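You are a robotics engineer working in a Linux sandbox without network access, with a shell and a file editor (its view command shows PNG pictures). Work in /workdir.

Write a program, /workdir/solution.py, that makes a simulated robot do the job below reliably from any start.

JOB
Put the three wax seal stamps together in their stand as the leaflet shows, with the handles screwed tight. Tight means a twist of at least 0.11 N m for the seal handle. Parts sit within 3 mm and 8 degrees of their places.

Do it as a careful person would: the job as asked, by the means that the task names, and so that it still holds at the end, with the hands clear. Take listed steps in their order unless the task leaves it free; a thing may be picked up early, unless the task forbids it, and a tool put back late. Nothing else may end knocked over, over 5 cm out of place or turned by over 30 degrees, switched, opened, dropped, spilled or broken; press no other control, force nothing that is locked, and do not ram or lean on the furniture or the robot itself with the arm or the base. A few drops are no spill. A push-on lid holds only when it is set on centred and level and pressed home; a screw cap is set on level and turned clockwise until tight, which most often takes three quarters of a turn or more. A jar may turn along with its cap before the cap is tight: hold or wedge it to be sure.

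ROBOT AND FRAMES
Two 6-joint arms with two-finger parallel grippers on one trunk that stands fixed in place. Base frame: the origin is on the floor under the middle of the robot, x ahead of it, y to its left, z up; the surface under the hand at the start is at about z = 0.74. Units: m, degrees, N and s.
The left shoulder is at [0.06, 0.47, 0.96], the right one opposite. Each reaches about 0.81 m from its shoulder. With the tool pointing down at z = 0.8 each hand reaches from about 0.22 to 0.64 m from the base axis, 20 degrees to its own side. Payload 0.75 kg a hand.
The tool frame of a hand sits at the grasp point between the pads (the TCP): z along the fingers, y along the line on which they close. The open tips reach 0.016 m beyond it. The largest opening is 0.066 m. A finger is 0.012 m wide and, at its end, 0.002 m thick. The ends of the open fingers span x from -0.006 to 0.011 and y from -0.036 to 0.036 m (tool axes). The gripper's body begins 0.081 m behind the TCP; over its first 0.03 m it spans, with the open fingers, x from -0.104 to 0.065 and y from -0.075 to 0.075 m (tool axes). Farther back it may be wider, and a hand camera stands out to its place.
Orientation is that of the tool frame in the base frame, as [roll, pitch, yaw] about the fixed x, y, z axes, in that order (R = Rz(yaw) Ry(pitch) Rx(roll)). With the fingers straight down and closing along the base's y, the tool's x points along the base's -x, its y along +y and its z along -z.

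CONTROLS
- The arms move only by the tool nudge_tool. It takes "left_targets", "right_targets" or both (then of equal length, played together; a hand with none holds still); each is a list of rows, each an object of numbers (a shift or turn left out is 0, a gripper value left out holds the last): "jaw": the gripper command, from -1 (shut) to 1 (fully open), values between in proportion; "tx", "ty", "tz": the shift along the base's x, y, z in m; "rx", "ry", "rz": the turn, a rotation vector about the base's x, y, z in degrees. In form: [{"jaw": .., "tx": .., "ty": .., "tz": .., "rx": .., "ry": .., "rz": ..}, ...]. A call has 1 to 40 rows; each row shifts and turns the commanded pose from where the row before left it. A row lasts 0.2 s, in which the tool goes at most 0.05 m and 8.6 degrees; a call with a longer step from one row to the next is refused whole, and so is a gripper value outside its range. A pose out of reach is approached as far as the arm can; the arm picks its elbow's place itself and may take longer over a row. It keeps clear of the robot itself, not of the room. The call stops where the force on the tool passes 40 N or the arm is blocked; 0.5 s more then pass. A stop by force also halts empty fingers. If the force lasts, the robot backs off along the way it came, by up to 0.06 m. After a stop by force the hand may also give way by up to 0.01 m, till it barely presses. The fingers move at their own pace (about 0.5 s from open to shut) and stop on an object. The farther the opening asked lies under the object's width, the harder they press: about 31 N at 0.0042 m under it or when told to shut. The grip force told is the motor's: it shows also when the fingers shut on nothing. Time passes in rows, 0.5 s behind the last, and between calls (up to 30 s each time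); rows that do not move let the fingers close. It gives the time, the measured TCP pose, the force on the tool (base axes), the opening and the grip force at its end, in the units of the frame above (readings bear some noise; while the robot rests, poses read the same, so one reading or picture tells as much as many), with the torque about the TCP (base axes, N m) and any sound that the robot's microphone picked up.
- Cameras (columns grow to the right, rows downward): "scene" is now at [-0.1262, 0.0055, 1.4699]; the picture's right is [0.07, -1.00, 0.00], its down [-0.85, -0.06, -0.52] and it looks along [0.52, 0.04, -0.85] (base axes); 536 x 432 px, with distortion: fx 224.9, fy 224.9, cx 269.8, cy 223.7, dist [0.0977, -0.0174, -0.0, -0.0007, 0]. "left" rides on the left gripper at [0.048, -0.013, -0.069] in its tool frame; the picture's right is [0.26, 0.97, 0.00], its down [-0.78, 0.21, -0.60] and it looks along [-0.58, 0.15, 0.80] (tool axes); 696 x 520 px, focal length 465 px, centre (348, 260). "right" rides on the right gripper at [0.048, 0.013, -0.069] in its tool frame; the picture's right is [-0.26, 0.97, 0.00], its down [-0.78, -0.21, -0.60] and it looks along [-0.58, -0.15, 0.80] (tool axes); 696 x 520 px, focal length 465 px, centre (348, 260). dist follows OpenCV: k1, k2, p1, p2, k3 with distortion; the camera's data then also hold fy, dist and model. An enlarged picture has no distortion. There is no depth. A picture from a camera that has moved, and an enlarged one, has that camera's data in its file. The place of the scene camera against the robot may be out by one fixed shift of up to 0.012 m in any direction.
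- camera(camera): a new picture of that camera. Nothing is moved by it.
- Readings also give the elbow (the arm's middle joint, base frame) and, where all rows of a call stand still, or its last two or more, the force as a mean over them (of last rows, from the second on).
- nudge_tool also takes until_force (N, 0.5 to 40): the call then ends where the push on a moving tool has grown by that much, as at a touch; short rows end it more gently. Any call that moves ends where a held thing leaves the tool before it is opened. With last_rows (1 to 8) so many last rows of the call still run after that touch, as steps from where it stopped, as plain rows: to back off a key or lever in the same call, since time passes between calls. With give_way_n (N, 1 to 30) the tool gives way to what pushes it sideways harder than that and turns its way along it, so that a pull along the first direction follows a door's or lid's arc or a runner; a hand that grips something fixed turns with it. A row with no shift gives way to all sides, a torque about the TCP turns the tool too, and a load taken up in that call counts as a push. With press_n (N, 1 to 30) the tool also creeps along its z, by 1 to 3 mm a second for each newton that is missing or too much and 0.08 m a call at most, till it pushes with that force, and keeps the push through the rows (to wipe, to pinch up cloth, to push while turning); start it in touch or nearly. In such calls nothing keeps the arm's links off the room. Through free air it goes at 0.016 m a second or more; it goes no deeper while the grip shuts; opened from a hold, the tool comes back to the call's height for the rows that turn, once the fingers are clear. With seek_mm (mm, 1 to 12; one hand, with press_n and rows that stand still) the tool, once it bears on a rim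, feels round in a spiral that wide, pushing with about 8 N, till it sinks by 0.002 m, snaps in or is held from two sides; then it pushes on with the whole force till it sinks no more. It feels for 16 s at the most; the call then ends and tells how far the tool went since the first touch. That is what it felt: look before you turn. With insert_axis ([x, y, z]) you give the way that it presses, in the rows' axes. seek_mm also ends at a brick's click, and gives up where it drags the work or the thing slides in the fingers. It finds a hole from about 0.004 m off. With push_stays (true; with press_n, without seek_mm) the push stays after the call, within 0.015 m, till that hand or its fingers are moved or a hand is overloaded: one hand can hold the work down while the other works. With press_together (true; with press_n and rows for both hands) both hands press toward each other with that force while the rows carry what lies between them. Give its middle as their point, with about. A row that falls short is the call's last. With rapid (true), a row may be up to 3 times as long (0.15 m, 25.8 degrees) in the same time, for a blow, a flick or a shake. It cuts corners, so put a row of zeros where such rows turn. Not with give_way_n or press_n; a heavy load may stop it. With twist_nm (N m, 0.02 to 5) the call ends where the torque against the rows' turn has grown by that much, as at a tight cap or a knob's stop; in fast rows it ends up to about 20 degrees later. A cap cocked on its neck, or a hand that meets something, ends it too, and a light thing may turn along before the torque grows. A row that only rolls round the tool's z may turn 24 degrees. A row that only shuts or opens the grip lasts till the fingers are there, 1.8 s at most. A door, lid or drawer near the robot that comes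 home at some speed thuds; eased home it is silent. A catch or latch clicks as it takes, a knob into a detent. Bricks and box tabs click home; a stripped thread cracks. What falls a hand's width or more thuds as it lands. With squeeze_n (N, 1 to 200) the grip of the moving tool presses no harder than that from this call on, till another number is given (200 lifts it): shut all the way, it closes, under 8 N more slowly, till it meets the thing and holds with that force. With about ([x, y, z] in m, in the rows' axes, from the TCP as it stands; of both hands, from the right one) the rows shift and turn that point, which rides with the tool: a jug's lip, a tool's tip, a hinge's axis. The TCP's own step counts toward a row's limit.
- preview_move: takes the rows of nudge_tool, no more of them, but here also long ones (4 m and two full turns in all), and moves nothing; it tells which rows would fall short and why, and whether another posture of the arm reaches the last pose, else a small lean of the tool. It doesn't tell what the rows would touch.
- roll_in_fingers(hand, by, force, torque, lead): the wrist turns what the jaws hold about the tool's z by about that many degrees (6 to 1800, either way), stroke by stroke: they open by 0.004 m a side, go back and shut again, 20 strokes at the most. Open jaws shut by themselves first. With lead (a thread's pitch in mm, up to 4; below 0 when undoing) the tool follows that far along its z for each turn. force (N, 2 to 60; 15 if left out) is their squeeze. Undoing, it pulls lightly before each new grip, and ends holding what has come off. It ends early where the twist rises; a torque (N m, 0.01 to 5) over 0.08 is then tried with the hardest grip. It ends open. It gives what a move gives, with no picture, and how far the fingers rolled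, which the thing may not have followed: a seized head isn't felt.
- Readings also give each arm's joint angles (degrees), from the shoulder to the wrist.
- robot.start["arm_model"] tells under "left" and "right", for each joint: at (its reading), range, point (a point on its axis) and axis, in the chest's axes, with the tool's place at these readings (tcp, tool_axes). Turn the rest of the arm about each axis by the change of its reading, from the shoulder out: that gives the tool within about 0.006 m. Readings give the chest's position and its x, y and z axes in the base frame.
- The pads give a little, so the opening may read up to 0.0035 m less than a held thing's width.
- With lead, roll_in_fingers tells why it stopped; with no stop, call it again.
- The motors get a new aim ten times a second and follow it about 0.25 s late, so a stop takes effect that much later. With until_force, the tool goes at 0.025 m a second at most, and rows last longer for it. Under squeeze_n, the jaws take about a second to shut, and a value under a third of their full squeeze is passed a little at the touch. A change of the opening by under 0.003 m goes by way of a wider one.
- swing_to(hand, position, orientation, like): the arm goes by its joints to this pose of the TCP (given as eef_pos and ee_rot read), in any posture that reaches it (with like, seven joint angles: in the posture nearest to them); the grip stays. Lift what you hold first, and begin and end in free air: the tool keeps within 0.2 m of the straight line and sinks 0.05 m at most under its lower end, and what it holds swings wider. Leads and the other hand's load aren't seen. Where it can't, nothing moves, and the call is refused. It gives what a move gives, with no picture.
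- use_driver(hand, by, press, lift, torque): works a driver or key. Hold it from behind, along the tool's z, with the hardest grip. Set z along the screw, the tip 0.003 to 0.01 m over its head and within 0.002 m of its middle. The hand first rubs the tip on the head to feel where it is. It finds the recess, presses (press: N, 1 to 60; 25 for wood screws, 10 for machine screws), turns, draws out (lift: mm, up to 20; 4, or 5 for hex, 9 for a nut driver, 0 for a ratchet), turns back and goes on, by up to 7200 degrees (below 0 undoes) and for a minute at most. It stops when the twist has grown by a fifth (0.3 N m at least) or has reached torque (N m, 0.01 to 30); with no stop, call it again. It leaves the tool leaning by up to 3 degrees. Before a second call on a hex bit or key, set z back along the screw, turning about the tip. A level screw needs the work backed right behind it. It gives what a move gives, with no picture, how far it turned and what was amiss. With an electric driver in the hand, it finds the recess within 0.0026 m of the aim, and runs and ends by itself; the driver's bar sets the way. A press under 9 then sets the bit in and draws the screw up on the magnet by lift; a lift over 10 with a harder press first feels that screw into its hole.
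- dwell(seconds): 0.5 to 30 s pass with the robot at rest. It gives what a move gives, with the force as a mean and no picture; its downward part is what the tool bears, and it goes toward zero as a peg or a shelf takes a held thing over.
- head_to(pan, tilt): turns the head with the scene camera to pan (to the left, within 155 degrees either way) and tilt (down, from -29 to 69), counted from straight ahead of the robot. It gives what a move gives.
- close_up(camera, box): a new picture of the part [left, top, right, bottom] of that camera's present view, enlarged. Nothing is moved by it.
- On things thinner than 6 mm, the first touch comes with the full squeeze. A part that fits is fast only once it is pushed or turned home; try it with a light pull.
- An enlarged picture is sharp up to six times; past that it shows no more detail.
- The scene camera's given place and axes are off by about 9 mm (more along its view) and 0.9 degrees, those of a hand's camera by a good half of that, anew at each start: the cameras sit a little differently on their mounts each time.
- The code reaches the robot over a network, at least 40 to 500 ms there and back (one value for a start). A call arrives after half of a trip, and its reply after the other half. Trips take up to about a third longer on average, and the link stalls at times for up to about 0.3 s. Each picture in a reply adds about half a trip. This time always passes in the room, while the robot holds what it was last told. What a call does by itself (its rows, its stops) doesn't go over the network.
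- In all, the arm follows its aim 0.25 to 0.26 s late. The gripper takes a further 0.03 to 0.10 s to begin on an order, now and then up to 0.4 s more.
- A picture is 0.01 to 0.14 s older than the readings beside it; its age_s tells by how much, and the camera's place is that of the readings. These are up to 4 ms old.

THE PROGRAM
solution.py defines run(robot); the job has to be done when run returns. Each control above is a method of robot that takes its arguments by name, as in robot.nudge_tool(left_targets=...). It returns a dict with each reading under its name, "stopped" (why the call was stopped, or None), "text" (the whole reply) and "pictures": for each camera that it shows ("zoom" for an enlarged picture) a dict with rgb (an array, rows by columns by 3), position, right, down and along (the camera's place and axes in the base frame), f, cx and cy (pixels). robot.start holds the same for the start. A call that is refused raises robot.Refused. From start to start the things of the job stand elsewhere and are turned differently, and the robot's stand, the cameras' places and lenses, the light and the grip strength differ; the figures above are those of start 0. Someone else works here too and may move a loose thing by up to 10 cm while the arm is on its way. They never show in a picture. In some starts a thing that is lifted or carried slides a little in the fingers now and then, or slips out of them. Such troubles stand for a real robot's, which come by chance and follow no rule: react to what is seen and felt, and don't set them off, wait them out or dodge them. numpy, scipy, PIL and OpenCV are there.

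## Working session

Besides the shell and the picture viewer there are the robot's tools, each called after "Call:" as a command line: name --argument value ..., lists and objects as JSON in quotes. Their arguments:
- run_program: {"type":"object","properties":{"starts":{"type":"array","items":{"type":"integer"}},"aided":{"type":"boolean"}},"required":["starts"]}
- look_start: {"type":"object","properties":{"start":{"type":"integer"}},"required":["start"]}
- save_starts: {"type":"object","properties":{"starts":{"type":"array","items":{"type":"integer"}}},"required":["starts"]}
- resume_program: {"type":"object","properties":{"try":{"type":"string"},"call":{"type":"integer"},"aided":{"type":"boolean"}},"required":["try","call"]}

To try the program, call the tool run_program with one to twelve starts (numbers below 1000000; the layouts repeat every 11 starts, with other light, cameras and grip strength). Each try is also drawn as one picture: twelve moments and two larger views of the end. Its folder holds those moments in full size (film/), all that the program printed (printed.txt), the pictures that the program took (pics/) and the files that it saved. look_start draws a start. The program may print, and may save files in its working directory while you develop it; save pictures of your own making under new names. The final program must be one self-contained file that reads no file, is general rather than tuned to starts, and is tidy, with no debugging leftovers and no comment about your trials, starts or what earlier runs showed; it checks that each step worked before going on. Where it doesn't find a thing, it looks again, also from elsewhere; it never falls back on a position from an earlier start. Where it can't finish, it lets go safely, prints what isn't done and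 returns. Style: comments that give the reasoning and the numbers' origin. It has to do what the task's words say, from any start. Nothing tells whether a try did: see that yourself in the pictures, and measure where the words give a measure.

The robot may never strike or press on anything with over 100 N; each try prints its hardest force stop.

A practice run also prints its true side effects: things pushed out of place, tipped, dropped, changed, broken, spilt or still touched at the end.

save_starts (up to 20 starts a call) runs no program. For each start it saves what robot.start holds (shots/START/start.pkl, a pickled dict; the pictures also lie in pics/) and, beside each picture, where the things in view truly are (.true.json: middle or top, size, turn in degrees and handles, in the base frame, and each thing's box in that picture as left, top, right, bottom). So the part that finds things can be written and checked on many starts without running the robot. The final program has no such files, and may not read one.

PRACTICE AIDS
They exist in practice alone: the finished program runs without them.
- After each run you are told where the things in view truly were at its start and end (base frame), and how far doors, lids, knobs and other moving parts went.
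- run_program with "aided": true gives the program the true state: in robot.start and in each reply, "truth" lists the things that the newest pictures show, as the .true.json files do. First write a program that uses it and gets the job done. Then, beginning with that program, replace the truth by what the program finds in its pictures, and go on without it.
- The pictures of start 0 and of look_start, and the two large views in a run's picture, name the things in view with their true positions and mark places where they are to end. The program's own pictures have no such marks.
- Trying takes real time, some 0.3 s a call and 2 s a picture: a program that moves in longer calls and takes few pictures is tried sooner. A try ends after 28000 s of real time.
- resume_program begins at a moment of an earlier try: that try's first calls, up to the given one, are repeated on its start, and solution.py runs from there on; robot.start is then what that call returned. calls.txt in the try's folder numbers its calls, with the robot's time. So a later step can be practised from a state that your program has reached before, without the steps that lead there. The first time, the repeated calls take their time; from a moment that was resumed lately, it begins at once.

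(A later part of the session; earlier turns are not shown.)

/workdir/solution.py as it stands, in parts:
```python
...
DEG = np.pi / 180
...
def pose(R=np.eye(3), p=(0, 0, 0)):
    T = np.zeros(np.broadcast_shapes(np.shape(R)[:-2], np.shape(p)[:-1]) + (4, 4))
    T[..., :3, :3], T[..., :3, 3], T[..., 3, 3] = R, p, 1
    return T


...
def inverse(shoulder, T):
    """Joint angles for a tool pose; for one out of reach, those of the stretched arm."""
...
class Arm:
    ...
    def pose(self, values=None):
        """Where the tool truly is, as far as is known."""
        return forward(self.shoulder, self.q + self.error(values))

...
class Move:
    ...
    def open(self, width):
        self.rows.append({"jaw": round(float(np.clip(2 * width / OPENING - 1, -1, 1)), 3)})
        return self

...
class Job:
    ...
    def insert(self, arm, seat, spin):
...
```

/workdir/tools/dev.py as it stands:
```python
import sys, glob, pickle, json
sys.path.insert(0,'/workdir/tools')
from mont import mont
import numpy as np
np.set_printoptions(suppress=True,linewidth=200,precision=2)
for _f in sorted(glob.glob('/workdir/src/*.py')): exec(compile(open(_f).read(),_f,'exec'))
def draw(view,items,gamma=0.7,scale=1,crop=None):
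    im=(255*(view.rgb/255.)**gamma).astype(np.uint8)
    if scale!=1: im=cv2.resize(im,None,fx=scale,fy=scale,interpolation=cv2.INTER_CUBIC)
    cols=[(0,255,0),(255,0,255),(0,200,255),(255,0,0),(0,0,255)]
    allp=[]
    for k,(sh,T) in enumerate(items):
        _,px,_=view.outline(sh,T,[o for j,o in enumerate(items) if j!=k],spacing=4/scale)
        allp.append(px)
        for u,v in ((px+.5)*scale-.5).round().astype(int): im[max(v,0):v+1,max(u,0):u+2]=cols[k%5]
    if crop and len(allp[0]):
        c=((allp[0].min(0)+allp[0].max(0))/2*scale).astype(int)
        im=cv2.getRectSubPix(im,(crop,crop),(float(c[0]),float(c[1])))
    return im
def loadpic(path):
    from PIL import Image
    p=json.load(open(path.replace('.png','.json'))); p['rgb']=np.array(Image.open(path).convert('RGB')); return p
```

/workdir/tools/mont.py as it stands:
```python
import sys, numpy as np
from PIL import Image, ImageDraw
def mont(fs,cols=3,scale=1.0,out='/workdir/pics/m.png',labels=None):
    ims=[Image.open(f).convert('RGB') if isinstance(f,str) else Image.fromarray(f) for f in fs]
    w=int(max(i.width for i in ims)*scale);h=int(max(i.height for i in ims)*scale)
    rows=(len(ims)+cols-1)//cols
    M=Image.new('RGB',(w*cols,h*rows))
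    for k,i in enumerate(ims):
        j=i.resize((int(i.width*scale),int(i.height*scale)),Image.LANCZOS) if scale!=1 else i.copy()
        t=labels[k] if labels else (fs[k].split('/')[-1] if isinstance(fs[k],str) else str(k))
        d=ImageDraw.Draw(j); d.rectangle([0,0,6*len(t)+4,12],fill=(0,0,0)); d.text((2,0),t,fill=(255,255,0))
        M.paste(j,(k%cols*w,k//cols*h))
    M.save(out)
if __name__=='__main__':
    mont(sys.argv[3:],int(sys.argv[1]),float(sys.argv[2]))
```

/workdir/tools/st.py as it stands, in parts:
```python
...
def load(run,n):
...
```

```bash
cd /workdir && cat tools/lg.sh; cat exp/hook.py; tools/lg.sh 033_start68 374 506 | cut -c1-200 | head -150
```

```text
#!/bin/bash
# tools/lg.sh RUN FROM TO : compact log by call number
awk -v a=${2:-0} -v b=${3:-99999} '{n=substr($1,2)+0; if (n>=a && n<=b) print}' /workdir/runs/$1/dbg.txt | grep -v -E 'take_post|bring ->|transfer ->|search|release ->|insert ->|pick ->' | sed -E 's/ cpu [0-9.]+$//; s/ +/ /g; s/ [0-9.]+s( |$)/ /; s/ tilt 0\/0//; s/see True //; s/sup /s/; s/hexagonal/hex/; s/ \]/]/g; s/\[ /[/g; s/-0\. /0 /g; s/\. / /g' 


# ======== dev hooks
import pickle, time, traceback, io, functools
np.set_printoptions(suppress=True,linewidth=200,precision=2)
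U=np.r_[[1e3]*3,[1/DEG]*3]
LOG=[]; NP=[0]; NC=[0]; NPIC=[0]; NOW=[0.0]; OUT=open('dbg.txt','w'); JOB=[None]; TRUTH={}; RESUME=None; SEAT=[None]; NT=[0]; CAP=16
class Enough(Exception): pass
def say(*a): print('[%d %.0fs]'%(NC[0],NOW[0]),*a,file=OUT,flush=True)
def slim(r):
    r=dict(r); r['pictures']={k:{a:b for a,b in p.items() if a!='rgb'} for k,p in r.get('pictures',{}).items()}; return r
_call=Link.call
def call(self,name,**k):
    try: r=_call(self,name,**k)
    except Exception as e: say('REFUSED',name,e); raise
    NC[0]+=1; NOW[0]=r.get('time',NOW[0]); NPIC[0]+=len(r.get('pictures',{}))
    if NOW[0]>2600: raise Enough()
    if 'truth' in r: TRUTH['now']=r['truth']
    j=JOB[0]
    LOG.append((name,k,slim(r),time.time(),[(a.aim,a.error(),a.q) for a in j.arms] if j else None))
    if r.get('stopped'): say('STOP',r['stopped'])
    for x in r:
        if 'out of reach' in x: say('REACH',r[x])
    for l in r['text'].split('\n'):
        if any(w in l.lower() for w in('sound','heard','click','thud','crack')): say('TEXT',l)
    return r
Link.call=call
NAMES={'square seal die':'square die','hexagonal seal die':'hexagonal die','oblong seal die':'oblong die','seal collar':'collar','seal handle':'handle','seal stand':'stand'}
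def truth_of(thing):
    c=apply(thing.pose(),thing.kind.middle)
    ts=[t for t in TRUTH.get('now',[]) if NAMES.get(t['name'],'?') in thing.kind.name]
    return min(ts,key=lambda t:norm(np.array(t['centre'])-c),default=None)
def versus(thing):
    t=truth_of(thing)
    if t is None or thing.kind is STAND: return ''
    return 'err %s tilt %.0f/%s yaw %.0f/%s'%(((apply(thing.pose(),thing.kind.middle)-t['centre'])*1e3).round(1),lean_of(thing.pose())/DEG,t.get('tilt'),heading(thing.pose()[:3,0])/DEG,t.get('yaw'))
def overlay(view,shape,Ts,others):
    im=(255*(view.rgb/255.)**.7).astype(np.uint8)
    for T,col in zip(Ts,((255,0,255),(0,255,0))):
        for u,v in view.outline(shape,T,others,spacing=5)[1].round().astype(int): im[v:v+1,u:u+2]=col
    return im
_fit=World.fit
def fit(self,shot,thing,*a,**k):
    T,_,S=self.belief.expect(self.relation(shot,thing)); t=time.process_time()
    f=_fit(self,shot,thing,*a,**k); NP[0]+=1
    C=shot.camera(self.belief.value)
    self.last='#%d %s %s sup %.2f n %d sur %.1f d %s %.1fs'%(NP[0],shot.arm.name[0] if shot.arm else 's',thing,f.support,f.count,f.surprise,(change(C@f.T,C@T)*U).round(1),time.process_time()-t)
    if f.count and (shot.arm or f.support<.4) and (thing is not self.stand or f.support<.5 or f.surprise>12): cv2.imwrite('fit%03d.jpg'%NP[0],overlay(shot.view,thing.shape,(T,f.T),self.in_front(shot,thing))[...,::-1],[1,85])
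    return f
World.fit=fit
_see=World.see
def see(self,shot,thing,*a,**k):
    r=_see(self,shot,thing,*a,**k); say('    see',r,self.last,versus(thing) if r else ''); return r
World.see=see
def desc(arm):
    T=arm.pose(); az=heading(-np.cross(UP,T[:3,1])); lean=np.arctan2(T[:3,2]@[np.cos(az),np.sin(az),0],-T[2,2])
    return '%s %s az%.0f l%.0f bend%.0f w%.1f F%s M%s'%(arm.name[0],(T[:3,3]*1e3).round(1),az/DEG,lean/DEG,(arm.q[2]-CRANK)/DEG,arm.width*1e3,np.array(arm.reading('wrist_force')).round(0),np.array(arm.reading('torque')))
def show(x):
    if isinstance(x,Arm): return x.name
    if isinstance(x,Thing): return str(x)
    if isinstance(x,Seat): return 'seat '+x.kind.name
    if isinstance(x,Plan): return 'plan %s %s t%.0f direct %s hold %.0f %.1f'%(x.part,x.part.pose()[:3,3].round(3).tolist(),lean_of(x.part.pose())/DEG,x.direct,x.spare*1e3,x.rise*1e3)
    if isinstance(x,float): return '%.4f'%x
    return str(x) if isinstance(x,(bool,int,str,type(None))) else '.'
def traced(cls,name):
    f=getattr(cls,name)
    @functools.wraps(f)
    def g(self,*a,**k):
        t=time.process_time(); n0=NC[0]
        if name=='insert': SEAT[0]=a[1]
        if name=='recover':
            NT[0]+=1
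            if NT[0]>CAP: raise Enough()
        if name in('screw','insert','set_down','lay_down','recover','inspect','survey','search','transfer','fetch'): say(name,*map(show,a))
        try: r=f(self,*a,**k)
        except (Trouble,Halted) as e: say(' ',name,'RAISED',e); raise
        arm=next((x for x in (self,)+a if isinstance(x,Arm)),None)
        extra=''
        if name in('trim','sink','lower','jiggle') and arm.load and SEAT[0] and SEAT[0].base:
            extra='foot %s it %d'%(((arm.load.pose()[:3,3]-SEAT[0].mouth())*1e3).round(2),NC[0]-n0); tr=truth_of(arm.load); extra+=' truth %s'%(tr and (tr['centre'],tr.get('tilt')),)
        if name=='is_filled': extra='%s off %s'%(a[1].part,(change(a[1].part.local,a[1].local)*U).round(1))
        say(' ',name,'->',show(r),desc(arm) if arm else '',extra,'cpu %.1f'%(time.process_time()-t)); return r
    setattr(cls,name,g)
for n in 'bring fetch transfer reach_for pick lower set_down lay_down insert screw recover inspect is_filled survey search take_post withdraw'.split(): traced(Job,n)
traced(Arm,'trim'); traced(Arm,'sink'); traced(Arm,'jiggle')
_tight=Job.is_tight
def is_tight(seat,tw):
    r=_tight(seat,tw); t=truth_of(seat.part); a=next(a for a in JOB[0].arms if not a.parked)
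    say('  stroke %.0f'%(seat.turned/DEG),np.array(tw[-1:]),r,t and (t['centre'],t.get('yaw'))); return r
Job.is_tight=staticmethod(is_tight)
class Pk(pickle.Pickler):
    def persistent_id(s,x):
        if isinstance(x,type) and globals().get(x.__name__) is x and x.__name__!='Rotation': return ('g',x.__name__)
        if isinstance(x,Kind): return ('k',x.name)
        if isinstance(x,Shape): return ('s',next(k.name for k in KINDS() if k.shape is x))
        if x is JOB[0].world.link.robot: return ('r','')
def KINDS(): return [STAND,BOARD,LEAFLET,COLLAR]+[k for s in STAMPS for k in s[1:]]
def load(path,robot):
    class Up(pickle.Unpickler):
        def persistent_load(s,p):
            if p[0]=='g': return globals()[p[1]]
            if p[0]=='r': return robot
            k=next(k for k in KINDS() if k.name==p[1]); return k if p[0]=='k' else k.shape
    return Up(open(path,'rb')).load()
def checkpoint(job):
    r=job.world.link.reading; job.world.link.reading=slim(r)
    Pk(open('state%04d.pkl'%NC[0],'wb')).dump(job); job.world.link.reading=r
for n in('bring','screw'):
    def g(self,*a,_f=getattr(Job,n)):
        checkpoint(self); pickle.dump(LOG,open('log.pkl','wb')); return _f(self,*a)
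    setattr(Job,n,g)
_init=Job.__init__
def init(self,robot):
    if RESUME:
        d='/workdir/runs/%s/'%RESUME[0]
        class R:
            start=pickle.load(open(d+'start.pkl','rb'))
            def __getattr__(s,n): return getattr(robot,n)
        r=R(); vars(self).update(vars(load(d+'state%04d.pkl'%RESUME[1],r))); NC[0]=RESUME[1]; self.begin=lambda:None
        pickle.dump(r.start,open('start.pkl','wb'))
    else:
        _init(self,robot); pickle.dump(robot.start,open('start.pkl','wb'))
    JOB[0]=self
Job.__init__=init
Job.__getstate__=lambda s:{k:v for k,v in vars(s).items() if k!='begin'}
_run=run
def run(robot):
    try: _run(robot)
    except Enough: print('ENOUGH')
    except Exception: say(traceback.format_exc()); print('EXC',traceback.format_exc()[-300:])
    finally: pickle.dump(LOG,open('log.pkl','wb')); print('sim %.0f s, %d calls, %d pictures, cpu %.0f'%(NOW[0],NC[0],NPIC[0],time.process_time()))
[374 584s] #193 s stand s0.68 n 492 sur 0.8 d [-0.9 -0.3 0.4 0 0.1 -0.1] 
[374 584s] #194 s collar s0.64 n 62 sur 0.5 d [-0.2 0 -0.1 0 0.2 0.7] err [-0.9 -1 0.1] yaw 2/-114.0
[374 584s] #195 s collar s0.50 n 69 sur 1.4 d [-0.4 1.2 0 0 0.2 -0.5] err [-0.8 -1.5 0.1] yaw -83/-8.0
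[374 584s] #196 s collar s0.52 n 53 sur 0.2 d [0 -0.1 -0.2 0.1 0.1 -0.6] err [0.6 -1.7 -1.5] yaw -3/130.0
[374 584s] #197 s red handle s0.71 n 113 sur 3.4 d [0.3 0 -1.7 0.5 1.3 -0.1] err [1.1 -2 -2.7] tilt 89/86 yaw -119/80.0
[374 584s] #198 s teal handle s0.73 n 103 sur 0.6 d [0.1 0.1 -0.2 0 0.2 0.2] err [-0.7 -0.1 -0.5] yaw 3/136.0
[374 584s] #199 s yellow handle s0.63 n 88 sur 0.7 d [0.2 0.2 -0.3 0.1 -0.3 1.2] err [-0.9 -0.4 -0.4] yaw -1/116.0
[374 584s] survey -> None 
[374 584s] recover -> None 
[374 584s] transfer plan collar [0.314, 0.034, 0.74] t0 direct True hold 16 0.0
[377 595s] #200 l collar s0.51 n 116 sur 0.4 d [0 -0.9 0.5 0 0.2 0.1] err [-0.7 -2.2 0.1] yaw -83/-8.0
[377 595s] #201 l red handle s0.68 n 133 sur 12.6 d [-1.5 -1.3 0.6 0.6 1.4 1.3] err [-0.6 -2.6 -1.] tilt 88/86 yaw -130/80.0
[379 598s] #202 l collar s0.48 n 160 sur 0.8 d [0.4 -0.1 0.7 0 0.1 -0.6] err [-0.4 -1.9 0.1] yaw -83/-8.0
[381 602s] reach_for -> True l [316.6 30.2 769.6] az-68 l16 bend82 w34.0 F[-4 8 5.] M[0.23 0.06 -0.01] 
[385 609s] #203 l collar s0.71 n 147 sur 0.2 d [-0.5 0.3 0 0 0.3 -0.] err [-0.2 0 -0.9] tilt 1/1 yaw -53/28.0
[385 609s] #204 l stand s0.60 n 217 sur 4.5 d [0 1.1 0.2 0.2 -0.9 -0.] 
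[385 609s] #205 l square die s0.60 n 112 sur 2.6 d [0.6 0.2 -0.5 -0.1 0.3 0.4] err [-1.4 -0.1 -0.2] yaw -0/-90.0
[385 609s] insert left seat collar .
[388 616s] #206 l collar s0.69 n 148 sur 0.0 d [-0.2 0.1 0.2 0 0.1 0.] err [-1 -0.3 -0.4] tilt 1/1 yaw -52/28.0
[388 616s] #207 l stand s0.60 n 239 sur 4.4 d [0 -0.2 0.2 0 -0.8 0.2] 
[388 616s] #208 l square die s0.61 n 147 sur 1.6 d [0.1 0 -0.4 0.2 0.8 -0.] err [-1.3 0 -0.2] yaw -0/-90.0
[389 616s] #209 r stand s0.77 n 421 sur 0.5 d [-0.1 -0.1 0.4 0 -0.1 0.1] 
[389 616s] #210 r square die s0.60 n 282 sur 3.5 d [0.2 -0.2 -0.4 0.3 -0.4 -0.1] err [-1.3 -0.2 -0.4] yaw -0/-90.0
[389 616s] #211 r collar s0.68 n 98 sur 0.4 d [-0.1 -0.4 0.2 0 -0.1 -0.] err [-1 -0.3 -0.5] tilt 1/1 yaw -52/28.0
[393 622s] trim -> None l [543.9 76.1 847.5] az-38 l18 bend39 w15.8 F[-2 2 -6.] M[-0.21 -0.16 -0.02] foot [1.5 -0.95 11.02] it 4 truth ([0.541, 0.079, 0.825], 1)
[395 624s] sink -> None l [543.8 75.7 847.7] az-38 l18 bend39 w15.8 F[2 -2 3.] M[0.23 0.22 -0.02] foot [1.4 -1.35 11.22] it 2 truth ([0.541, 0.078, 0.825], 2)
[396 624s] #212 r stand s0.77 n 477 sur 0.8 d [0 -0.1 0.5 0 0 0.] 
[396 624s] #213 r square die s0.61 n 282 sur 2.0 d [0.1 -0.1 -0.3 0.3 -0.3 -0.1] err [-1.3 -0.3 -0.4] yaw -0/-90.0
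[396 624s] #214 r collar s0.68 n 97 sur 0.4 d [0.1 -0.5 0.5 -0.1 -0.2 -0.] err [-0.7 0.3 -0.4] tilt 1/2 yaw -53/28.0
[398 626s] #215 l collar s0.68 n 147 sur 0.3 d [-0.4 0.3 -0.3 0.1 0.2 -0.1] err [-1.3 -0.3 -0.9] tilt 0/1 yaw -53/28.0
[398 626s] #216 l stand s0.61 n 217 sur 2.0 d [0 -0.1 -0.1 0 -0.7 0.1] 
[398 626s] #217 l square die s0.61 n 143 sur 1.5 d [0.1 0.2 -0.5 0.1 0.6 0.1] err [-1.3 -0.1 -0.4] yaw 0/-90.0
[399 626s] #218 r stand s0.76 n 498 sur 1.1 d [0 0 0.6 0 0 0.] 
[399 626s] #219 r square die s0.60 n 282 sur 1.7 d [0.2 0.1 -0.3 0.3 -0.4 -0.2] err [-1.3 -0.2 -0.5] yaw 0/-90.0
[399 626s] #220 r collar s0.65 n 98 sur 4.4 d [0.2 -0.3 0.6 0 -0.1 -0.1] err [-1.3 -0.4 -0.5] tilt 1/1 yaw -53/28.0
[405 633s] trim -> None l [544.7 75.1 851.6] az-38 l17 bend38 w15.8 F[11 -9 -2.] M[0.23 0.2 0.01] foot [2.33 -1.95 15.43] it 6 truth ([0.542, 0.078, 0.829], 1)
[407 635s] sink -> None l [545 74.6 852.3] az-38 l18 bend38 w15.8 F[-16 14 1.] M[-0.14 -0.21 -0.04] foot [2.73 -2.49 16.11] it 2 truth ([0.542, 0.077, 0.83], 2)
[408 635s] #221 r stand s0.77 n 512 sur 0.5 d [-0.2 -0.1 0.4 0 0 0.] 
[408 635s] #222 r square die s0.61 n 281 sur 1.7 d [0.1 0.1 -0.3 0.2 -0.3 -0.] err [-1.4 -0.2 -0.5] yaw 0/-90.0
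[408 635s] #223 r collar s0.68 n 104 sur 0.1 d [-0.3 -0.2 0 0.1 -0.1 -0.1] err [-0.8 -0.6 -0.1] tilt 1/1 yaw -53/28.0
[410 637s] #224 l collar s0.71 n 147 sur 0.0 d [0 0 -0.1 0.1 0.1 0.1] err [-1.3 -0.1 -0.4] tilt 1/1 yaw -53/28.0
[410 637s] #225 l stand s0.60 n 227 sur 2.9 d [0.3 -0.2 0.1 -0.3 0.5 -0.1] 
[410 637s] #226 l square die s0.60 n 119 sur 1.3 d [0.2 -0.1 -0.5 0 0.5 0.4] err [-1.3 -0.2 -0.6] yaw 0/-90.0
[411 637s] #227 r stand s0.77 n 519 sur 0.5 d [-0.1 -0.1 0.4 0 0 0.] 
[411 637s] #228 r square die s0.59 n 282 sur 1.5 d [0 0.1 -0.3 0.2 -0.3 -0.2] err [-1.3 -0.2 -0.6] yaw 0/-90.0
[411 637s] #229 r collar s0.69 n 102 sur 1.2 d [0.2 -0.5 0 -0.1 -0.2 -0.1] err [-1.3 -0.2 -0.7] tilt 1/1 yaw -53/28.0
[414 642s] trim -> None l [544.7 74.9 854.2] az-38 l17 bend37 w15.8 F[14 -13 -2.] M[0.09 -0.01 0.03] foot [2.56 -2.06 17.84] it 3 truth ([0.542, 0.078, 0.832], 1)
[416 643s] sink -> None l [544.2 75.2 853.3] az-38 l17 bend38 w15.8 F[-8 7 0.] M[-0.17 -0.26 -0.03] foot [2.01 -1.72 16.95] it 2 truth ([0.542, 0.078, 0.831], 1)
[417 643s] #230 r stand s0.78 n 525 sur 0.5 d [-0.1 -0.3 0.4 0 0 0.] 
[417 643s] #231 r square die s0.59 n 282 sur 1.5 d [0.2 0.1 -0.3 0.2 -0.4 -0.1] err [-1.4 -0.3 -0.6] yaw 0/-90.0
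[417 643s] #232 r collar s0.68 n 100 sur 0.4 d [0.1 -0.3 0.5 0 -0.2 -0.1] err [-1.3 -0.1 -0.8] tilt 1/1 yaw -53/28.0
[419 646s] #233 l collar s0.70 n 147 sur 0.3 d [-0.4 0.3 -0.3 0.2 0.2 0.1] err [-1.6 0.1 -0.7] tilt 1/1 yaw -52/29.0
[419 646s] #234 l stand s0.63 n 210 sur 4.2 d [-0.2 -0.1 0 0.1 -0.8 0.1] 
[419 646s] #235 l square die s0.60 n 139 sur 0.9 d [0.2 0 -0.6 -0.2 0.2 0.4] err [-1.4 -0.1 -0.6] yaw 0/-90.0
[420 646s] #236 r stand s0.77 n 530 sur 0.9 d [0 -0.2 0.5 0 0 0.1] 
[420 646s] #237 r square die s0.59 n 282 sur 1.1 d [0.2 0.1 -0.2 0.2 -0.3 -0.2] err [-1.4 -0.2 -0.7] yaw 0/-90.0
[420 646s] #238 r collar s0.66 n 102 sur 0.5 d [-0.1 -0.4 0.1 0.1 -0.2 -0.] err [-1.4 0.1 -0.7] tilt 1/1 yaw -52/29.0
[422 649s] trim -> None l [544.4 75.4 850.7] az-37 l17 bend38 w15.8 F[10 -8 -4.] M[-0.07 0.04 0.02] foot [2.17 -1.53 14.5] it 2 truth ([0.542, 0.078, 0.829], 1)
[424 651s] sink -> None l [545 75.5 850.7] az-37 l17 bend38 w15.8 F[-6 4 2.] M[-0.09 -0.14 -0.04] foot [2.91 -1.51 14.46] it 2 truth ([0.542, 0.079, 0.828], 1)
[425 651s] #239 r stand s0.78 n 534 sur 1.1 d [-0.1 0 0.5 0 0 0.] 
[425 651s] #240 r square die s0.60 n 282 sur 0.7 d [0.1 0.2 -0.2 0.2 -0.3 -0.1] err [-1.5 -0.2 -0.7] yaw 0/-90.0
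[425 651s] #241 r collar s0.68 n 102 sur 0.4 d [-0.4 0 0.5 0.1 -0.1 -0.] err [-0.9 -0.5 -0.4] tilt 1/1 yaw -52/29.0
[428 656s] #242 l collar s0.70 n 147 sur 0.1 d [0.1 -0.1 -0.3 0 0.1 0.1] err [-0.8 0.4 -1.1] tilt 1/1 yaw -52/29.0
[428 656s] #243 l stand s0.62 n 204 sur 2.4 d [0.3 -0.1 0.2 0.1 -0.8 0.1] 
[428 656s] #244 l square die s0.61 n 139 sur 1.5 d [0.4 0 -0.5 -0.1 0.3 0.3] err [-1.3 0 -0.7] yaw 0/-90.0
[429 656s] #245 r stand s0.73 n 399 sur 0.5 d [0 -0.1 0.1 0.1 0.1 0.1] 
[429 656s] #246 r square die s0.59 n 275 sur 1.4 d [0 0.3 -0.5 0.1 0.2 -0.4] err [-1.4 -0.1 -0.7] yaw 0/-90.0
[429 656s] #247 r collar s0.72 n 73 sur 1.0 d [0.1 -0.3 0.3 -0.2 -0.1 -0.] err [-1 0.4 -1.1] tilt 1/1 yaw -52/29.0
[436 664s] trim -> None l [543.6 74.7 851.5] az-37 l17 bend38 w15.8 F[13 -12 -1.] M[0.16 0.27 0.02] foot [1.15 -2.07 15.59] it 7 truth ([0.541, 0.078, 0.829], 1)
[438 666s] sink -> None l [543.4 75 852.1] az-37 l17 bend38 w15.8 F[-7 5 1.] M[0.18 0.01 0.04] foot [0.89 -1.72 16.22] it 2 truth ([0.541, 0.078, 0.829], 1)
[439 666s] #248 r stand s0.74 n 394 sur 0.3 d [0.1 0 -0.1 0.1 0.1 0.1] 
[439 666s] #249 r square die s0.60 n 277 sur 1.5 d [0 0.2 -0.4 0.1 0.2 -0.2] err [-1.4 -0.1 -0.7] yaw 0/-90.0
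[439 666s] #250 r collar s0.75 n 76 sur 0.2 d [0.1 -0.4 -0.2 -0.2 -0.2 0.] err [-1.5 0 -0.3] tilt 1/1 yaw -52/28.0
[441 668s] #251 l collar s0.71 n 147 sur 0.0 d [0 0 0 0.2 0.3 0.1] err [-1 0.1 -0.8] tilt 0/1 yaw -52/28.0
[441 668s] #252 l stand s0.60 n 200 sur 3.1 d [0 0 0.1 0.2 -0.9 0.1] 
[441 668s] #253 l square die s0.60 n 129 sur 1.1 d [0.1 0.1 -0.4 -0.1 0.5 0.3] err [-1.4 0 -0.7] yaw 0/-90.0
[442 668s] #254 r stand s0.73 n 399 sur 0.6 d [0.1 0.1 0.1 0.1 0.1 0.1] 
[442 668s] #255 r square die s0.59 n 277 sur 0.8 d [-0.1 0.2 -0.3 0.1 0.1 -0.4] err [-1.4 0 -0.7] yaw 0/-90.0
[442 668s] #256 r collar s0.74 n 74 sur 0.1 d [0 -0.1 0.1 -0.2 -0.1 -0.1] err [-1 0.1 -0.7] tilt 1/1 yaw -52/28.0
[449 676s] trim -> None l [545.1 74.7 852.] az-37 l17 bend37 w15.8 F[13 -10 -2.] M[-0.01 0.13 -0.01] foot [2.75 -2.1 15.95] it 7 truth ([0.542, 0.078, 0.83], 1)
[451 678s] sink -> None l [544.8 74.9 851.7] az-37 l17 bend37 w15.8 F[-11 10 1.] M[-0.11 -0.09 -0.02] foot [2.39 -1.88 15.65] it 2 truth ([0.542, 0.078, 0.829], 1)
[452 678s] #257 r stand s0.73 n 405 sur 1.3 d [-0.1 0 0.4 0.1 0.1 0.1] 
[452 678s] #258 r square die s0.60 n 279 sur 0.7 d [-0.1 0.2 -0.2 0 0.1 -0.4] err [-1.5 0 -0.7] yaw -0/-90.0
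[452 678s] #259 r collar s0.73 n 76 sur 0.2 d [-0.3 -0.2 0.2 -0.2 -0.1 0.1] err [-1.3 0.1 -0.5] tilt 1/1 yaw -52/28.0
[454 680s] #260 l collar s0.68 n 147 sur 0.1 d [0.1 -0.1 -0.1 0.1 0.2 -0.1] err [-1.4 0.1 -1.] tilt 0/1 yaw -53/28.0
[454 680s] #261 l stand s0.67 n 198 sur 2.7 d [0.2 -0.2 0 0 -0.8 0.1] 
[454 680s] #262 l square die s0.62 n 158 sur 0.9 d [0.2 -0.1 -0.4 0 0.5 0.2] err [-1.4 0 -0.7] yaw 0/-90.0
[455 680s] #263 r stand s0.73 n 404 sur 0.5 d [0.1 -0.1 0.2 0.1 0.1 0.1] 
[455 680s] #264 r square die s0.60 n 278 sur 0.9 d [0 0.4 -0.3 0.1 -0.1 -0.3] err [-1.4 -0.1 -0.7] yaw -0/-90.0
[455 680s] #265 r collar s0.72 n 75 sur 0.6 d [-0.2 -0.4 -0.1 -0.1 -0.1 0.] err [-1.5 0.2 -1.2] tilt 0/1 yaw -52/28.0
[461 688s] trim -> None l [543.5 75.8 845.8] az-38 l17 bend38 w15.8 F[20 -16 -1.] M[0.24 0.14 -0.03] foot [0.94 -0.92 9.78] it 6 truth ([0.541, 0.079, 0.823], 1)
[463 689s] sink -> None l [542.2 76.3 845.1] az-38 l17 bend38 w15.8 F[-14 12 2.] M[0.07 0.04 -0.02] foot [-0.44 -0.36 9.1] it 2 truth ([0.54, 0.079, 0.823], 1)
[464 689s] #266 r stand s0.72 n 411 sur 0.5 d [-0.1 -0.2 0.3 0.1 0.1 0.] 
[464 689s] #267 r square die s0.61 n 278 sur 0.7 d [0 0.3 -0.3 0.1 0 -0.3] err [-1.5 -0.1 -0.8] yaw -0/-90.0
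[464 689s] #268 r collar s0.73 n 72 sur 0.3 d [0.1 -0.4 0.4 -0.2 -0.2 0.1] err [-1.7 0.3 -0.9] tilt 1/1 yaw -53/28.0
[466 691s] #269 l collar s0.69 n 147 sur 0.1 d [-0.2 0.2 -0.3 0.2 0.3 0.] err [-1.4 0.5 -0.9] tilt 0/1 yaw -53/28.0
[466 691s] #270 l stand s0.63 n 199 sur 2.2 d [0 0 0 0 -0.7 0.1] 
[466 691s] #271 l square die s0.64 n 145 sur 1.3 d [-0.2 0.1 -0.2 0 0.7 0.2] err [-1.5 0 -0.8] yaw 0/-90.0
[467 691s] #272 r stand s0.73 n 407 sur 0.4 d [0 -0.3 0.3 0 0.1 0.] 
[467 691s] #273 r square die s0.59 n 278 sur 0.8 d [0 0.2 -0.3 0 0.1 -0.4] err [-1.5 -0.1 -0.8] yaw -0/-90.0
[467 691s] #274 r collar s0.75 n 71 sur 3.2 d [0.3 -0.3 0.4 -0.2 -0.2 -0.] err [-1.2 0.4 -0.6] tilt 1/1 yaw -53/28.0
[474 699s] trim -> None l [542.5 75.6 850.] az-38 l16 bend37 w15.8 F[-5 5 -6.] M[-0.26 -0.12 0.01] foot [-0.01 -1.11 14.1] it 7 truth ([0.54, 0.079, 0.828], 1)
[481 705s] sink -> None l [540.1 79 829.1] az-38 l15 bend38 w15.8 F[-20 18 1.] M[-0.2 -0.23 -0.01] foot [-3.12 2.89 -6.58] it 7 truth ([0.539, 0.081, 0.807], 18)
[482 705s] #275 r stand s0.73 n 412 sur 0.4 d [0.2 -0.2 0.2 0.1 0 0.1] 
[482 705s] #276 r square die s0.61 n 235 sur 1.0 d [0.2 0.5 -0.4 0.2 -0.2 -0.2] err [-1.6 -0.1 -0.8] yaw -0/-90.0
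[482 705s] see None #277 r collar s0.16 n 72 sur 1.4 d [0.9 -0.2 0.6 -0.1 -0.2 -0.] 
[484 708s] #278 l collar s0.71 n 145 sur 9.5 d [1.8 -1.4 0 -5.2 -6.9 0.2] err [-1.8 0.4 -1.] tilt 9/11 yaw -53/30.0
[484 708s] #279 l stand s0.57 n 233 sur 2.2 d [0.1 0.3 0.1 -0.2 0.4 0.1] 
[484 708s] #280 l square die s0.61 n 123 sur 1.4 d [0.1 0.1 -0.5 -0.1 0.4 0.5] err [-1.5 0 -0.8] yaw 0/-90.0
[485 708s] #281 r stand s0.73 n 415 sur 0.3 d [0.1 -0.2 0.2 0 0 0.1] 
[485 708s] #282 r square die s0.60 n 278 sur 1.0 d [0.1 0.4 -0.4 0.1 0 -0.4] err [-1.6 0 -0.8] yaw -0/-90.0
[485 708s] #283 r collar s0.68 n 76 sur 2.8 d [0.4 -0.2 0.4 -0.4 -0.8 0.1] err [-1.9 0.2 -0.7] tilt 10/11 yaw -54/30.0
[487 712s] trim -> None l [545.6 74.4 848.6] az-37 l8 bend9 w15.8 F[-6 4 -5.] M[-0.18 -0.16 -0.01] foot [1.64 -1.25 13.64] it 1 truth ([0.541, 0.079, 0.827], 2)
[491 715s] sink -> None l [545.6 76 844.3] az-37 l8 bend10 w15.8 F[-6 5 0.] M[0.12 0.03 0.01] foot [1.38 0.4 9.42] it 4 truth ([0.541, 0.081, 0.823], 2)
[492 715s] #284 r stand s0.73 n 420 sur 0.4 d [0 -0.1 0.2 0 0 0.1] 
[492 715s] #285 r square die s0.58 n 279 sur 0.4 d [0 0.1 -0.2 0 0.1 -0.2] err [-1.6 -0.1 -0.8] yaw -0/-90.0
[492 715s] #286 r collar s0.71 n 73 sur 0.2 d [-0.1 -0.2 -0.1 -0.4 -0.6 0.] err [-1.3 0.4 -1.1] tilt 1/2 yaw -52/31.0
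[495 723s] #287 l collar s0.72 n 145 sur 0.2 d [0.1 -0.1 -0.2 0.5 0.3 0.1] err [-1.1 -0.1 -0.8] tilt 0/1 yaw -52/30.0
[495 723s] #288 l stand s0.68 n 135 sur 6.8 d [0.4 0.4 -0.3 1.2 -0.8 0.3] 
[495 723s] #289 l square die s0.67 n 142 sur 2.2 d [0.7 0.1 -0.3 0 0.2 0.2] err [-1.2 0 -0.8] yaw -0/-90.0
[496 723s] #290 r stand s0.78 n 470 sur 0.5 d [0.3 0.6 -0.1 0 -0.1 0.1] 
[496 723s] #291 r square die s0.56 n 273 sur 1.8 d [0.6 0.2 -0.4 0.1 0.7 0.5] err [-1.2 0 -0.8] yaw 0/-90.0
[496 723s] #292 r collar s0.58 n 128 sur 2.5 d [-0.3 -0.6 0.1 -0.2 -0.6 -0.1] err [-1.2 -0.3 -1.2] tilt 0/1 yaw -52/30.0
[503 731s] trim -> None l [542.6 76.9 842.5] az-37 l7 bend9 w15.8 F[19 -16 -3.] M[0.2 0.14 0.01] foot [-2.08 1.48 7.49] it 7 truth ([0.538, 0.081, 0.821], 4)
[505 734s] STOP stopped in row 1 (left hand): the held thing left the tool; the commanded pose is now the measured one
[505 734s] sink RAISED stopped in row 1 (left hand): the held thing left the tool; the commanded pose is now the measured one
[505 734s] insert RAISED stopped in row 1 (left hand): the held thing left the tool; the commanded pose is now the measured one
[505 734s] transfer RAISED stopped in row 1 (left hand): the held thing left the tool; the commanded pose is now the measured one
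[505 734s] bring RAISED stopped in row 1 (left hand): the held thing left the tool; the commanded pose is now the measured one
[505 734s] recover seat collar
[506 734s] STOP stopped in row 1 (left hand): the held thing left the tool; the commanded pose is now the measured one
```

```bash
cd /workdir && cat tools/st.py; cat > /tmp/ld.py <<'E'
import sys,pickle,numpy as np
sys.path.insert(0,'tools')
exec(open('solution.py').read().split('# ======== dev hooks')[0])
np.set_printoptions(suppress=True,linewidth=200,precision=2)
run,a,b,k=sys.argv[1],int(sys.argv[2]),int(sys.argv[3]),int(sys.argv[4])
L=pickle.load(open(f'runs/{run}/log.pkl','rb'))
st=pickle.load(open(f'runs/{run}/start.pkl','rb'))
name=('left','right')[k]
sh=np.round(st['chest position'],3)+st['arm_model'][name]['point'][1]
for i in range(a,b+1):
    n,kw,r,_,s=L[i-1]
    if n!='nudge_tool' or name+'_targets' not in kw: continue
    R=Rotation.from_euler('xyz',r[name+'_ee_rot'],degrees=True).as_matrix()
    q=inverse(sh,pose(R,r[name+'_eef_pos'])); aim=inverse(sh,s[k][0])
    print(i,len(kw[name+'_targets']),'q',q/DEG,'lead',(aim-q)/DEG,'z %.1f'%(r[name+'_eef_pos'][2]*1e3),np.round(r[name+'_wrist_force']))
E
python3 /tmp/ld.py 033_start68 383 425 0; python3 /tmp/ld.py 033_start68 467 482 0
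```

```text
"""load a checkpoint offline"""
from dev import *
import dev
def KINDS(): return [STAND,BOARD,LEAFLET,COLLAR]+[k for s in STAMPS for k in s[1:]]
def load(run,n):
    class R:
        start=pickle.load(open('/workdir/runs/%s/start.pkl'%run,'rb'))
    class Up(pickle.Unpickler):
        def persistent_load(s,p):
            if p[0]=='g': return vars(dev)[p[1]]
            if p[0]=='r': return R
            k=next(k for k in KINDS() if k.name==p[1]); return k if p[0]=='k' else k.shape
    return Up(open('/workdir/runs/%s/state%04d.pkl'%(run,n),'rb')).load()
383 7 q [-60.52  34.47  92.55   0.05  36.1   11.82] lead [-0.06 -2.83 -0.61  0.31 -0.16 -0.48] z 801.6 [-1.  2. -9.]
384 15 q [-40.9   51.11  48.96   4.74  62.59  -1.9 ] lead [ 0.16 -0.31 -0.99 -0.01 -0.44  0.02] z 859.2 [-19.  16.  -0.]
386 8 q [-40.89  51.41  50.26   5.02  60.8   -2.06] lead [-0.18 -0.3  -0.51  0.06  0.16  0.03] z 849.8 [ 6. -5.  5.]
390 2 q [-40.92  51.5   50.5    5.02  60.16  -2.05] lead [ 0.02 -2.63 -0.42 -0.04  0.01  0.03] z 848.0 [ 11. -10.  -3.]
391 2 q [-40.93  51.49  50.47   5.03  60.11  -2.06] lead [-0.09 -2.62 -0.39 -0.05  0.14  0.05] z 848.4 [ 18. -15.  -2.]
392 2 q [-41.04  51.4   50.63   5.14  60.33  -2.11] lead [-0.09 -2.54 -0.55 -0.16  0.08  0.1 ] z 848.1 [ 17. -16.  -2.]
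393 2 q [-41.05  51.38  50.61   5.02  60.27  -2.06] lead [-0.14 -2.53 -0.51 -0.05 -0.02  0.05] z 848.5 [-2.  2. -6.]
394 1 q [-41.08  51.44  50.45   5.02  60.67  -2.07] lead [-0.09 -0.96 -0.34 -0.05 -0.42  0.06] z 848.4 [-15.  15.  -1.]
395 1 q [-41.08  51.42  50.49   5.03  60.35  -2.1 ] lead [-0.1  -0.57 -0.39 -0.05 -0.1   0.08] z 848.7 [ 2. -2.  3.]
397 5 q [-41.12  51.8   49.11   5.12  61.97  -2.14] lead [-0.03 -0.37 -0.91  0.17  0.06 -0.13] z 851.5 [-21.  17.  -1.]
400 2 q [-41.01  51.74  49.17   4.98  61.55  -2.01] lead [ 0.07 -2.57 -0.44  0.08  0.   -0.05] z 852.1 [ 10. -10.  -2.]
401 2 q [-41.    51.72  49.15   5.06  61.58  -1.94] lead [ 0.02 -2.56 -0.4   0.01  0.03 -0.13] z 852.4 [ 12. -10.  -2.]
402 2 q [-41.01  51.64  49.53   5.08  61.29  -1.97] lead [-0.04 -2.48 -0.78  0.01  0.41 -0.1 ] z 851.3 [ 21. -18.  -1.]
403 2 q [-41.06  51.58  49.62   5.21  61.36  -2.08] lead [-0.05 -2.4  -0.9  -0.13  0.31  0.02] z 851.3 [ 14. -12.  -3.]
404 2 q [-41.06  51.63  49.39   5.23  61.65  -2.17] lead [-0.1  -2.44 -0.69 -0.16 -0.11  0.12] z 851.9 [ 5. -4. -4.]
405 2 q [-41.1   51.62  49.37   5.14  61.39  -2.18] lead [-0.11 -2.45 -0.62 -0.07 -0.04  0.12] z 852.4 [11. -9. -2.]
406 1 q [-41.11  51.55  49.41   5.14  61.42  -2.19] lead [-0.1  -0.81 -0.69 -0.07 -0.07  0.13] z 852.9 [-19.  16.  -2.]
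407 1 q [-41.12  51.56  49.39   5.15  61.23  -2.22] lead [-0.1  -0.48 -0.64 -0.08  0.11  0.15] z 853.1 [-16.  14.   1.]
409 5 q [-41.11  51.74  48.87   5.32  61.77  -2.15] lead [-0.08 -0.29 -0.67  0.14  0.16 -0.28] z 853.9 [-3.  3.  3.]
412 2 q [-41.13  51.77  49.02   5.33  61.69  -2.17] lead [ 0.11 -2.65 -0.54 -0.06  0.14  0.11] z 852.7 [ 1. -1. -5.]
413 2 q [-41.13  51.67  48.77   5.31  61.94  -2.15] lead [ 0.08 -2.55 -0.29 -0.05 -0.06  0.09] z 855.1 [ 6. -5. -5.]
414 2 q [-41.12  51.65  48.76   5.23  62.07  -2.19] lead [ 0.04 -2.55 -0.26  0.05 -0.05  0.11] z 855.2 [ 14. -13.  -2.]
415 1 q [-41.15  51.6   48.99   5.24  61.89  -2.24] lead [ 0.07 -0.85 -0.5   0.03  0.14  0.16] z 854.5 [ 4. -5.  2.]
416 1 q [-41.13  51.62  48.97   5.23  61.99  -2.21] lead [ 0.05 -0.51 -0.45  0.03  0.02  0.13] z 854.3 [-8.  7.  0.]
418 6 q [-41.1   51.73  49.21   5.37  61.77  -2.64] lead [-0.1  -0.26 -0.49  0.11  0.29  0.05] z 851.8 [-3.  3.  3.]
421 2 q [-41.15  51.85  49.07   5.4   61.6   -2.72] lead [ 0.13 -2.75 -0.23 -0.07 -0.12  0.15] z 851.6 [ 16. -14.  -2.]
422 2 q [-41.13  51.79  49.14   5.31  61.69  -2.74] lead [ 0.08 -2.67 -0.31  0.02 -0.11  0.18] z 851.7 [10. -8. -4.]
423 1 q [-41.15  51.72  49.25   5.32  61.55  -2.77] lead [ 0.1  -0.84 -0.41 -0.    0.02  0.22] z 851.9 [ 3. -3.  2.]
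424 1 q [-41.11  51.73  49.29   5.4   61.39  -2.7 ] lead [ 0.07 -0.49 -0.44 -0.07  0.17  0.14] z 851.7 [-6.  4.  2.]
468 2 q [-40.94  52.17  48.7    5.34  61.68  -1.91] lead [-0.03 -2.66 -0.22 -0.04  0.07  0.07] z 850.3 [ 21. -18.  -1.]
469 2 q [-40.99  52.07  49.03   5.36  61.75  -1.96] lead [-0.15 -2.56 -0.57 -0.06  0.33  0.12] z 849.2 [ 22. -19.  -2.]
470 2 q [-41.12  52.04  49.26   5.36  61.96  -1.97] lead [-0.15 -2.53 -0.77 -0.07  0.09  0.13] z 848.0 [-5.  4. -6.]
471 2 q [-41.14  52.04  48.8    5.37  61.82  -2.01] lead [-0.14 -2.54 -0.32 -0.07 -0.16  0.16] z 850.9 [10. -8. -3.]
472 2 q [-41.16  51.96  48.96   5.17  61.71  -1.65] lead [-0.12 -2.46 -0.46  0.13  0.12 -0.2 ] z 850.9 [ 7. -6. -4.]
473 2 q [-41.16  52.01  48.8    5.04  61.92  -1.57] lead [-0.06 -2.5  -0.31  0.25  0.06 -0.26] z 851.1 [ 3. -4. -5.]
474 2 q [-41.16  51.99  48.78   5.06  62.47  -1.63] lead [ 0.02 -2.49 -0.29  0.24 -0.37 -0.2 ] z 850.9 [-5.  5. -6.]
475 1 q [-41.13  51.86  49.08   5.12  61.77  -1.5 ] lead [-0.01 -0.69 -0.59  0.18  0.34 -0.34] z 851.1 [-2.  0.  2.]
476 1 q [-41.12  51.93  49.21   5.23  61.88  -1.54] lead [-0.02 -0.37 -0.76  0.07  0.24 -0.3 ] z 849.5 [-10.   8.   0.]
477 1 q [-41.12  52.    49.29   5.24  61.63  -1.56] lead [-0.02 -0.08 -0.81  0.05  0.47 -0.28] z 848.5 [ 1. -0.  4.]
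478 1 q [-41.11  52.93  48.91   5.24  62.41  -1.86] lead [-0.03 -0.66 -0.41  0.07 -0.32  0.02] z 839.9 [-15.  14.  -0.]
479 1 q [-41.15  52.92  49.02   5.27  61.81  -1.96] lead [ 0.01 -0.28 -0.53  0.03  0.29  0.13] z 839.9 [-2.  2.  3.]
480 1 q [-41.14  53.18  48.96   5.27  61.92  -1.94] lead [-0.   -0.17 -0.46  0.03  0.18  0.1 ] z 837.4 [ 2. -1.  4.]
481 1 q [-41.12  53.83  48.97   5.25  62.26  -1.88] lead [-0.02 -0.44 -0.48  0.04 -0.16  0.05] z 830.0 [-20.  18.   1.]
```

```bash
cd /workdir && cat tools/dev.py | head -20; cat > /tmp/el.py <<'E'
import sys,glob
sys.path.insert(0,'tools')
import st, numpy as np
np.set_printoptions(suppress=True,linewidth=200,precision=2)
for run in sys.argv[1:]:
    print(run)
    for f in sorted(glob.glob(f'runs/{run}/state*.pkl')):
        n=int(f[-8:-4]); j=st.load(run,n)
        print(n,*[(a.extra_lead/np.pi*180)[:,1:3].T.ravel() for a in j.arms])
E
python3 /tmp/el.py 033_start68 033_start69
```

```text
import sys, glob, pickle, json
sys.path.insert(0,'/workdir/tools')
from mont import mont
import numpy as np
np.set_printoptions(suppress=True,linewidth=200,precision=2)
for _f in sorted(glob.glob('/workdir/src/*.py')): exec(compile(open(_f).read(),_f,'exec'))
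def draw(view,items,gamma=0.7,scale=1,crop=None):
    im=(255*(view.rgb/255.)**gamma).astype(np.uint8)
    if scale!=1: im=cv2.resize(im,None,fx=scale,fy=scale,interpolation=cv2.INTER_CUBIC)
    cols=[(0,255,0),(255,0,255),(0,200,255),(255,0,0),(0,0,255)]
    allp=[]
    for k,(sh,T) in enumerate(items):
        _,px,_=view.outline(sh,T,[o for j,o in enumerate(items) if j!=k],spacing=4/scale)
        allp.append(px)
        for u,v in ((px+.5)*scale-.5).round().astype(int): im[max(v,0):v+1,max(u,0):u+2]=cols[k%5]
    if crop and len(allp[0]):
        c=((allp[0].min(0)+allp[0].max(0))/2*scale).astype(int)
        im=cv2.getRectSubPix(im,(crop,crop),(float(c[0]),float(c[1])))
    return im
def loadpic(path):
033_start68
32 [-0.02  0.03  0.    0.03] [ 0.02 -0.03  0.   -0.05]
64 [-0.01  0.05  0.    0.04] [-0.   -0.12  0.13 -0.03]
85 [-0.01  0.05  0.    0.04] [-0.02 -0.09  0.07 -0.03]
103 [-0.1  -0.11  0.    0.06] [-0.02 -0.09  0.07 -0.03]
120 [-0.21 -0.2   0.04  0.13] [-0.02 -0.09  0.07 -0.03]
144 [-0.28 -0.2   0.04  0.15] [-0.01 -0.07  0.09 -0.04]
168 [-0.28 -0.2   0.04  0.15] [ 0.   -0.07  0.09 -0.07]
200 [-0.49 -0.45  0.04  0.19] [ 0.   -0.07  0.09 -0.07]
220 [-0.49 -0.45  0.04  0.19] [ 0.   -0.07  0.13 -0.06]
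250 [-0.57 -0.45  0.04  0.15] [ 0.05 -0.11  0.2  -0.11]
265 [-0.63 -0.51  0.04  0.17] [ 0.07 -0.11  0.2  -0.12]
298 [-0.84 -0.67  0.04  0.17] [ 0.05 -0.08  0.2  -0.06]
374 [-0.92 -0.83  0.04  0.04] [ 0.08 -0.08  0.2  -0.04]
525 [-0.82 -0.64 -0.07  0.07] [ 0.16 -0.06  0.18 -0.05]
559 [-0.64 -0.52 -0.12  0.  ] [ 0.16  0.04  0.18 -0.05]
593 [-0.43 -0.42 -0.12 -0.02] [0.26 0.28 0.23 0.15]
632 [-0.43 -0.42 -0.12 -0.02] [0.4  0.25 0.23 0.1 ]
648 [-0.43 -0.42 -0.12 -0.02] [0.54 0.51 0.2  0.04]
665 [-0.34 -0.28 -0.12  0.11] [0.53 0.51 0.2  0.04]
694 [-0.25 -0.17 -0.16  0.05] [0.59 0.56 0.2  0.09]
726 [-0.18 -0.11 -0.06  0.06] [0.62 0.5  0.2  0.31]
777 [-0.12 -0.04 -0.04 -0.07] [0.62 0.5  0.2  0.31]
794 [-0.11 -0.04 -0.04 -0.05] [0.66 0.67 0.27 0.22]
837 [-0.01 -0.01 -0.03 -0.08] [0.68 0.62 0.27 0.35]
878 [ 0.02  0.05 -0.05 -0.1 ] [0.68 0.62 0.27 0.35]
892 [-0.01  0.    0.02  0.05] [0.68 0.62 0.27 0.35]
1019 [ 0.01 -0.03  0.02  0.08] [0.27 0.65 0.23 0.7 ]
033_start69
32 [ 0.02 -0.02  0.12  0.07] [ 0.01 -0.03  0.09 -0.01]
59 [ 0.02 -0.02  0.12  0.07] [ 0.06 -0.07  0.17  0.  ]
82 [ 0.03  0.02  0.09 -0.05] [ 0.06 -0.07  0.17  0.  ]
118 [ 0.03  0.02  0.09 -0.05] [-0.03 -0.02  0.26 -0.04]
148 [-0.02 -0.06  0.01 -0.01] [ 0.03 -0.03  0.26 -0.03]
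174 [-0.09 -0.06  0.07 -0.01] [ 0.03 -0.03  0.26 -0.03]
189 [-0.13  0.02  0.07 -0.01] [ 0.03 -0.03  0.26 -0.03]
217 [-0.09  0.05  0.07 -0.06] [ 0.04 -0.07  0.24 -0.16]
246 [-0.09  0.07  0.07 -0.04] [ 0.02 -0.03  0.17 -0.11]
274 [-0.05  0.13  0.05 -0.13] [ 0.05  0.01  0.17 -0.06]
307 [ 0.    0.17  0.05 -0.13] [ 0.09  0.03  0.17 -0.11]
324 [-0.05  0.02  0.13 -0.07] [ 0.1   0.03  0.17 -0.09]
357 [-0.05  0.02  0.13 -0.04] [ 0.04  0.05  0.14 -0.09]
398 [-0.06  0.06  0.1  -0.05] [ 0.1   0.02  0.14 -0.17]
457 [-0.04  0.06  0.1  -0.11] [ 0.16  0.04  0.03 -0.19]
473 [-0.04  0.06  0.1  -0.11] [ 0.07  0.07 -0.05 -0.09]
490 [-0.02  0.01  0.1  -0.04] [ 0.13  0.07 -0.05 -0.14]
520 [-0.04 -0.04  0.2  -0.07] [ 0.13 -0.01 -0.05 -0.06]
573 [ 0.02  0.03  0.13 -0.14] [ 0.13 -0.01 -0.05 -0.06]
606 [ 0.08 -0.02  0.13 -0.11] [ 0.13  0.02 -0.04 -0.17]
```

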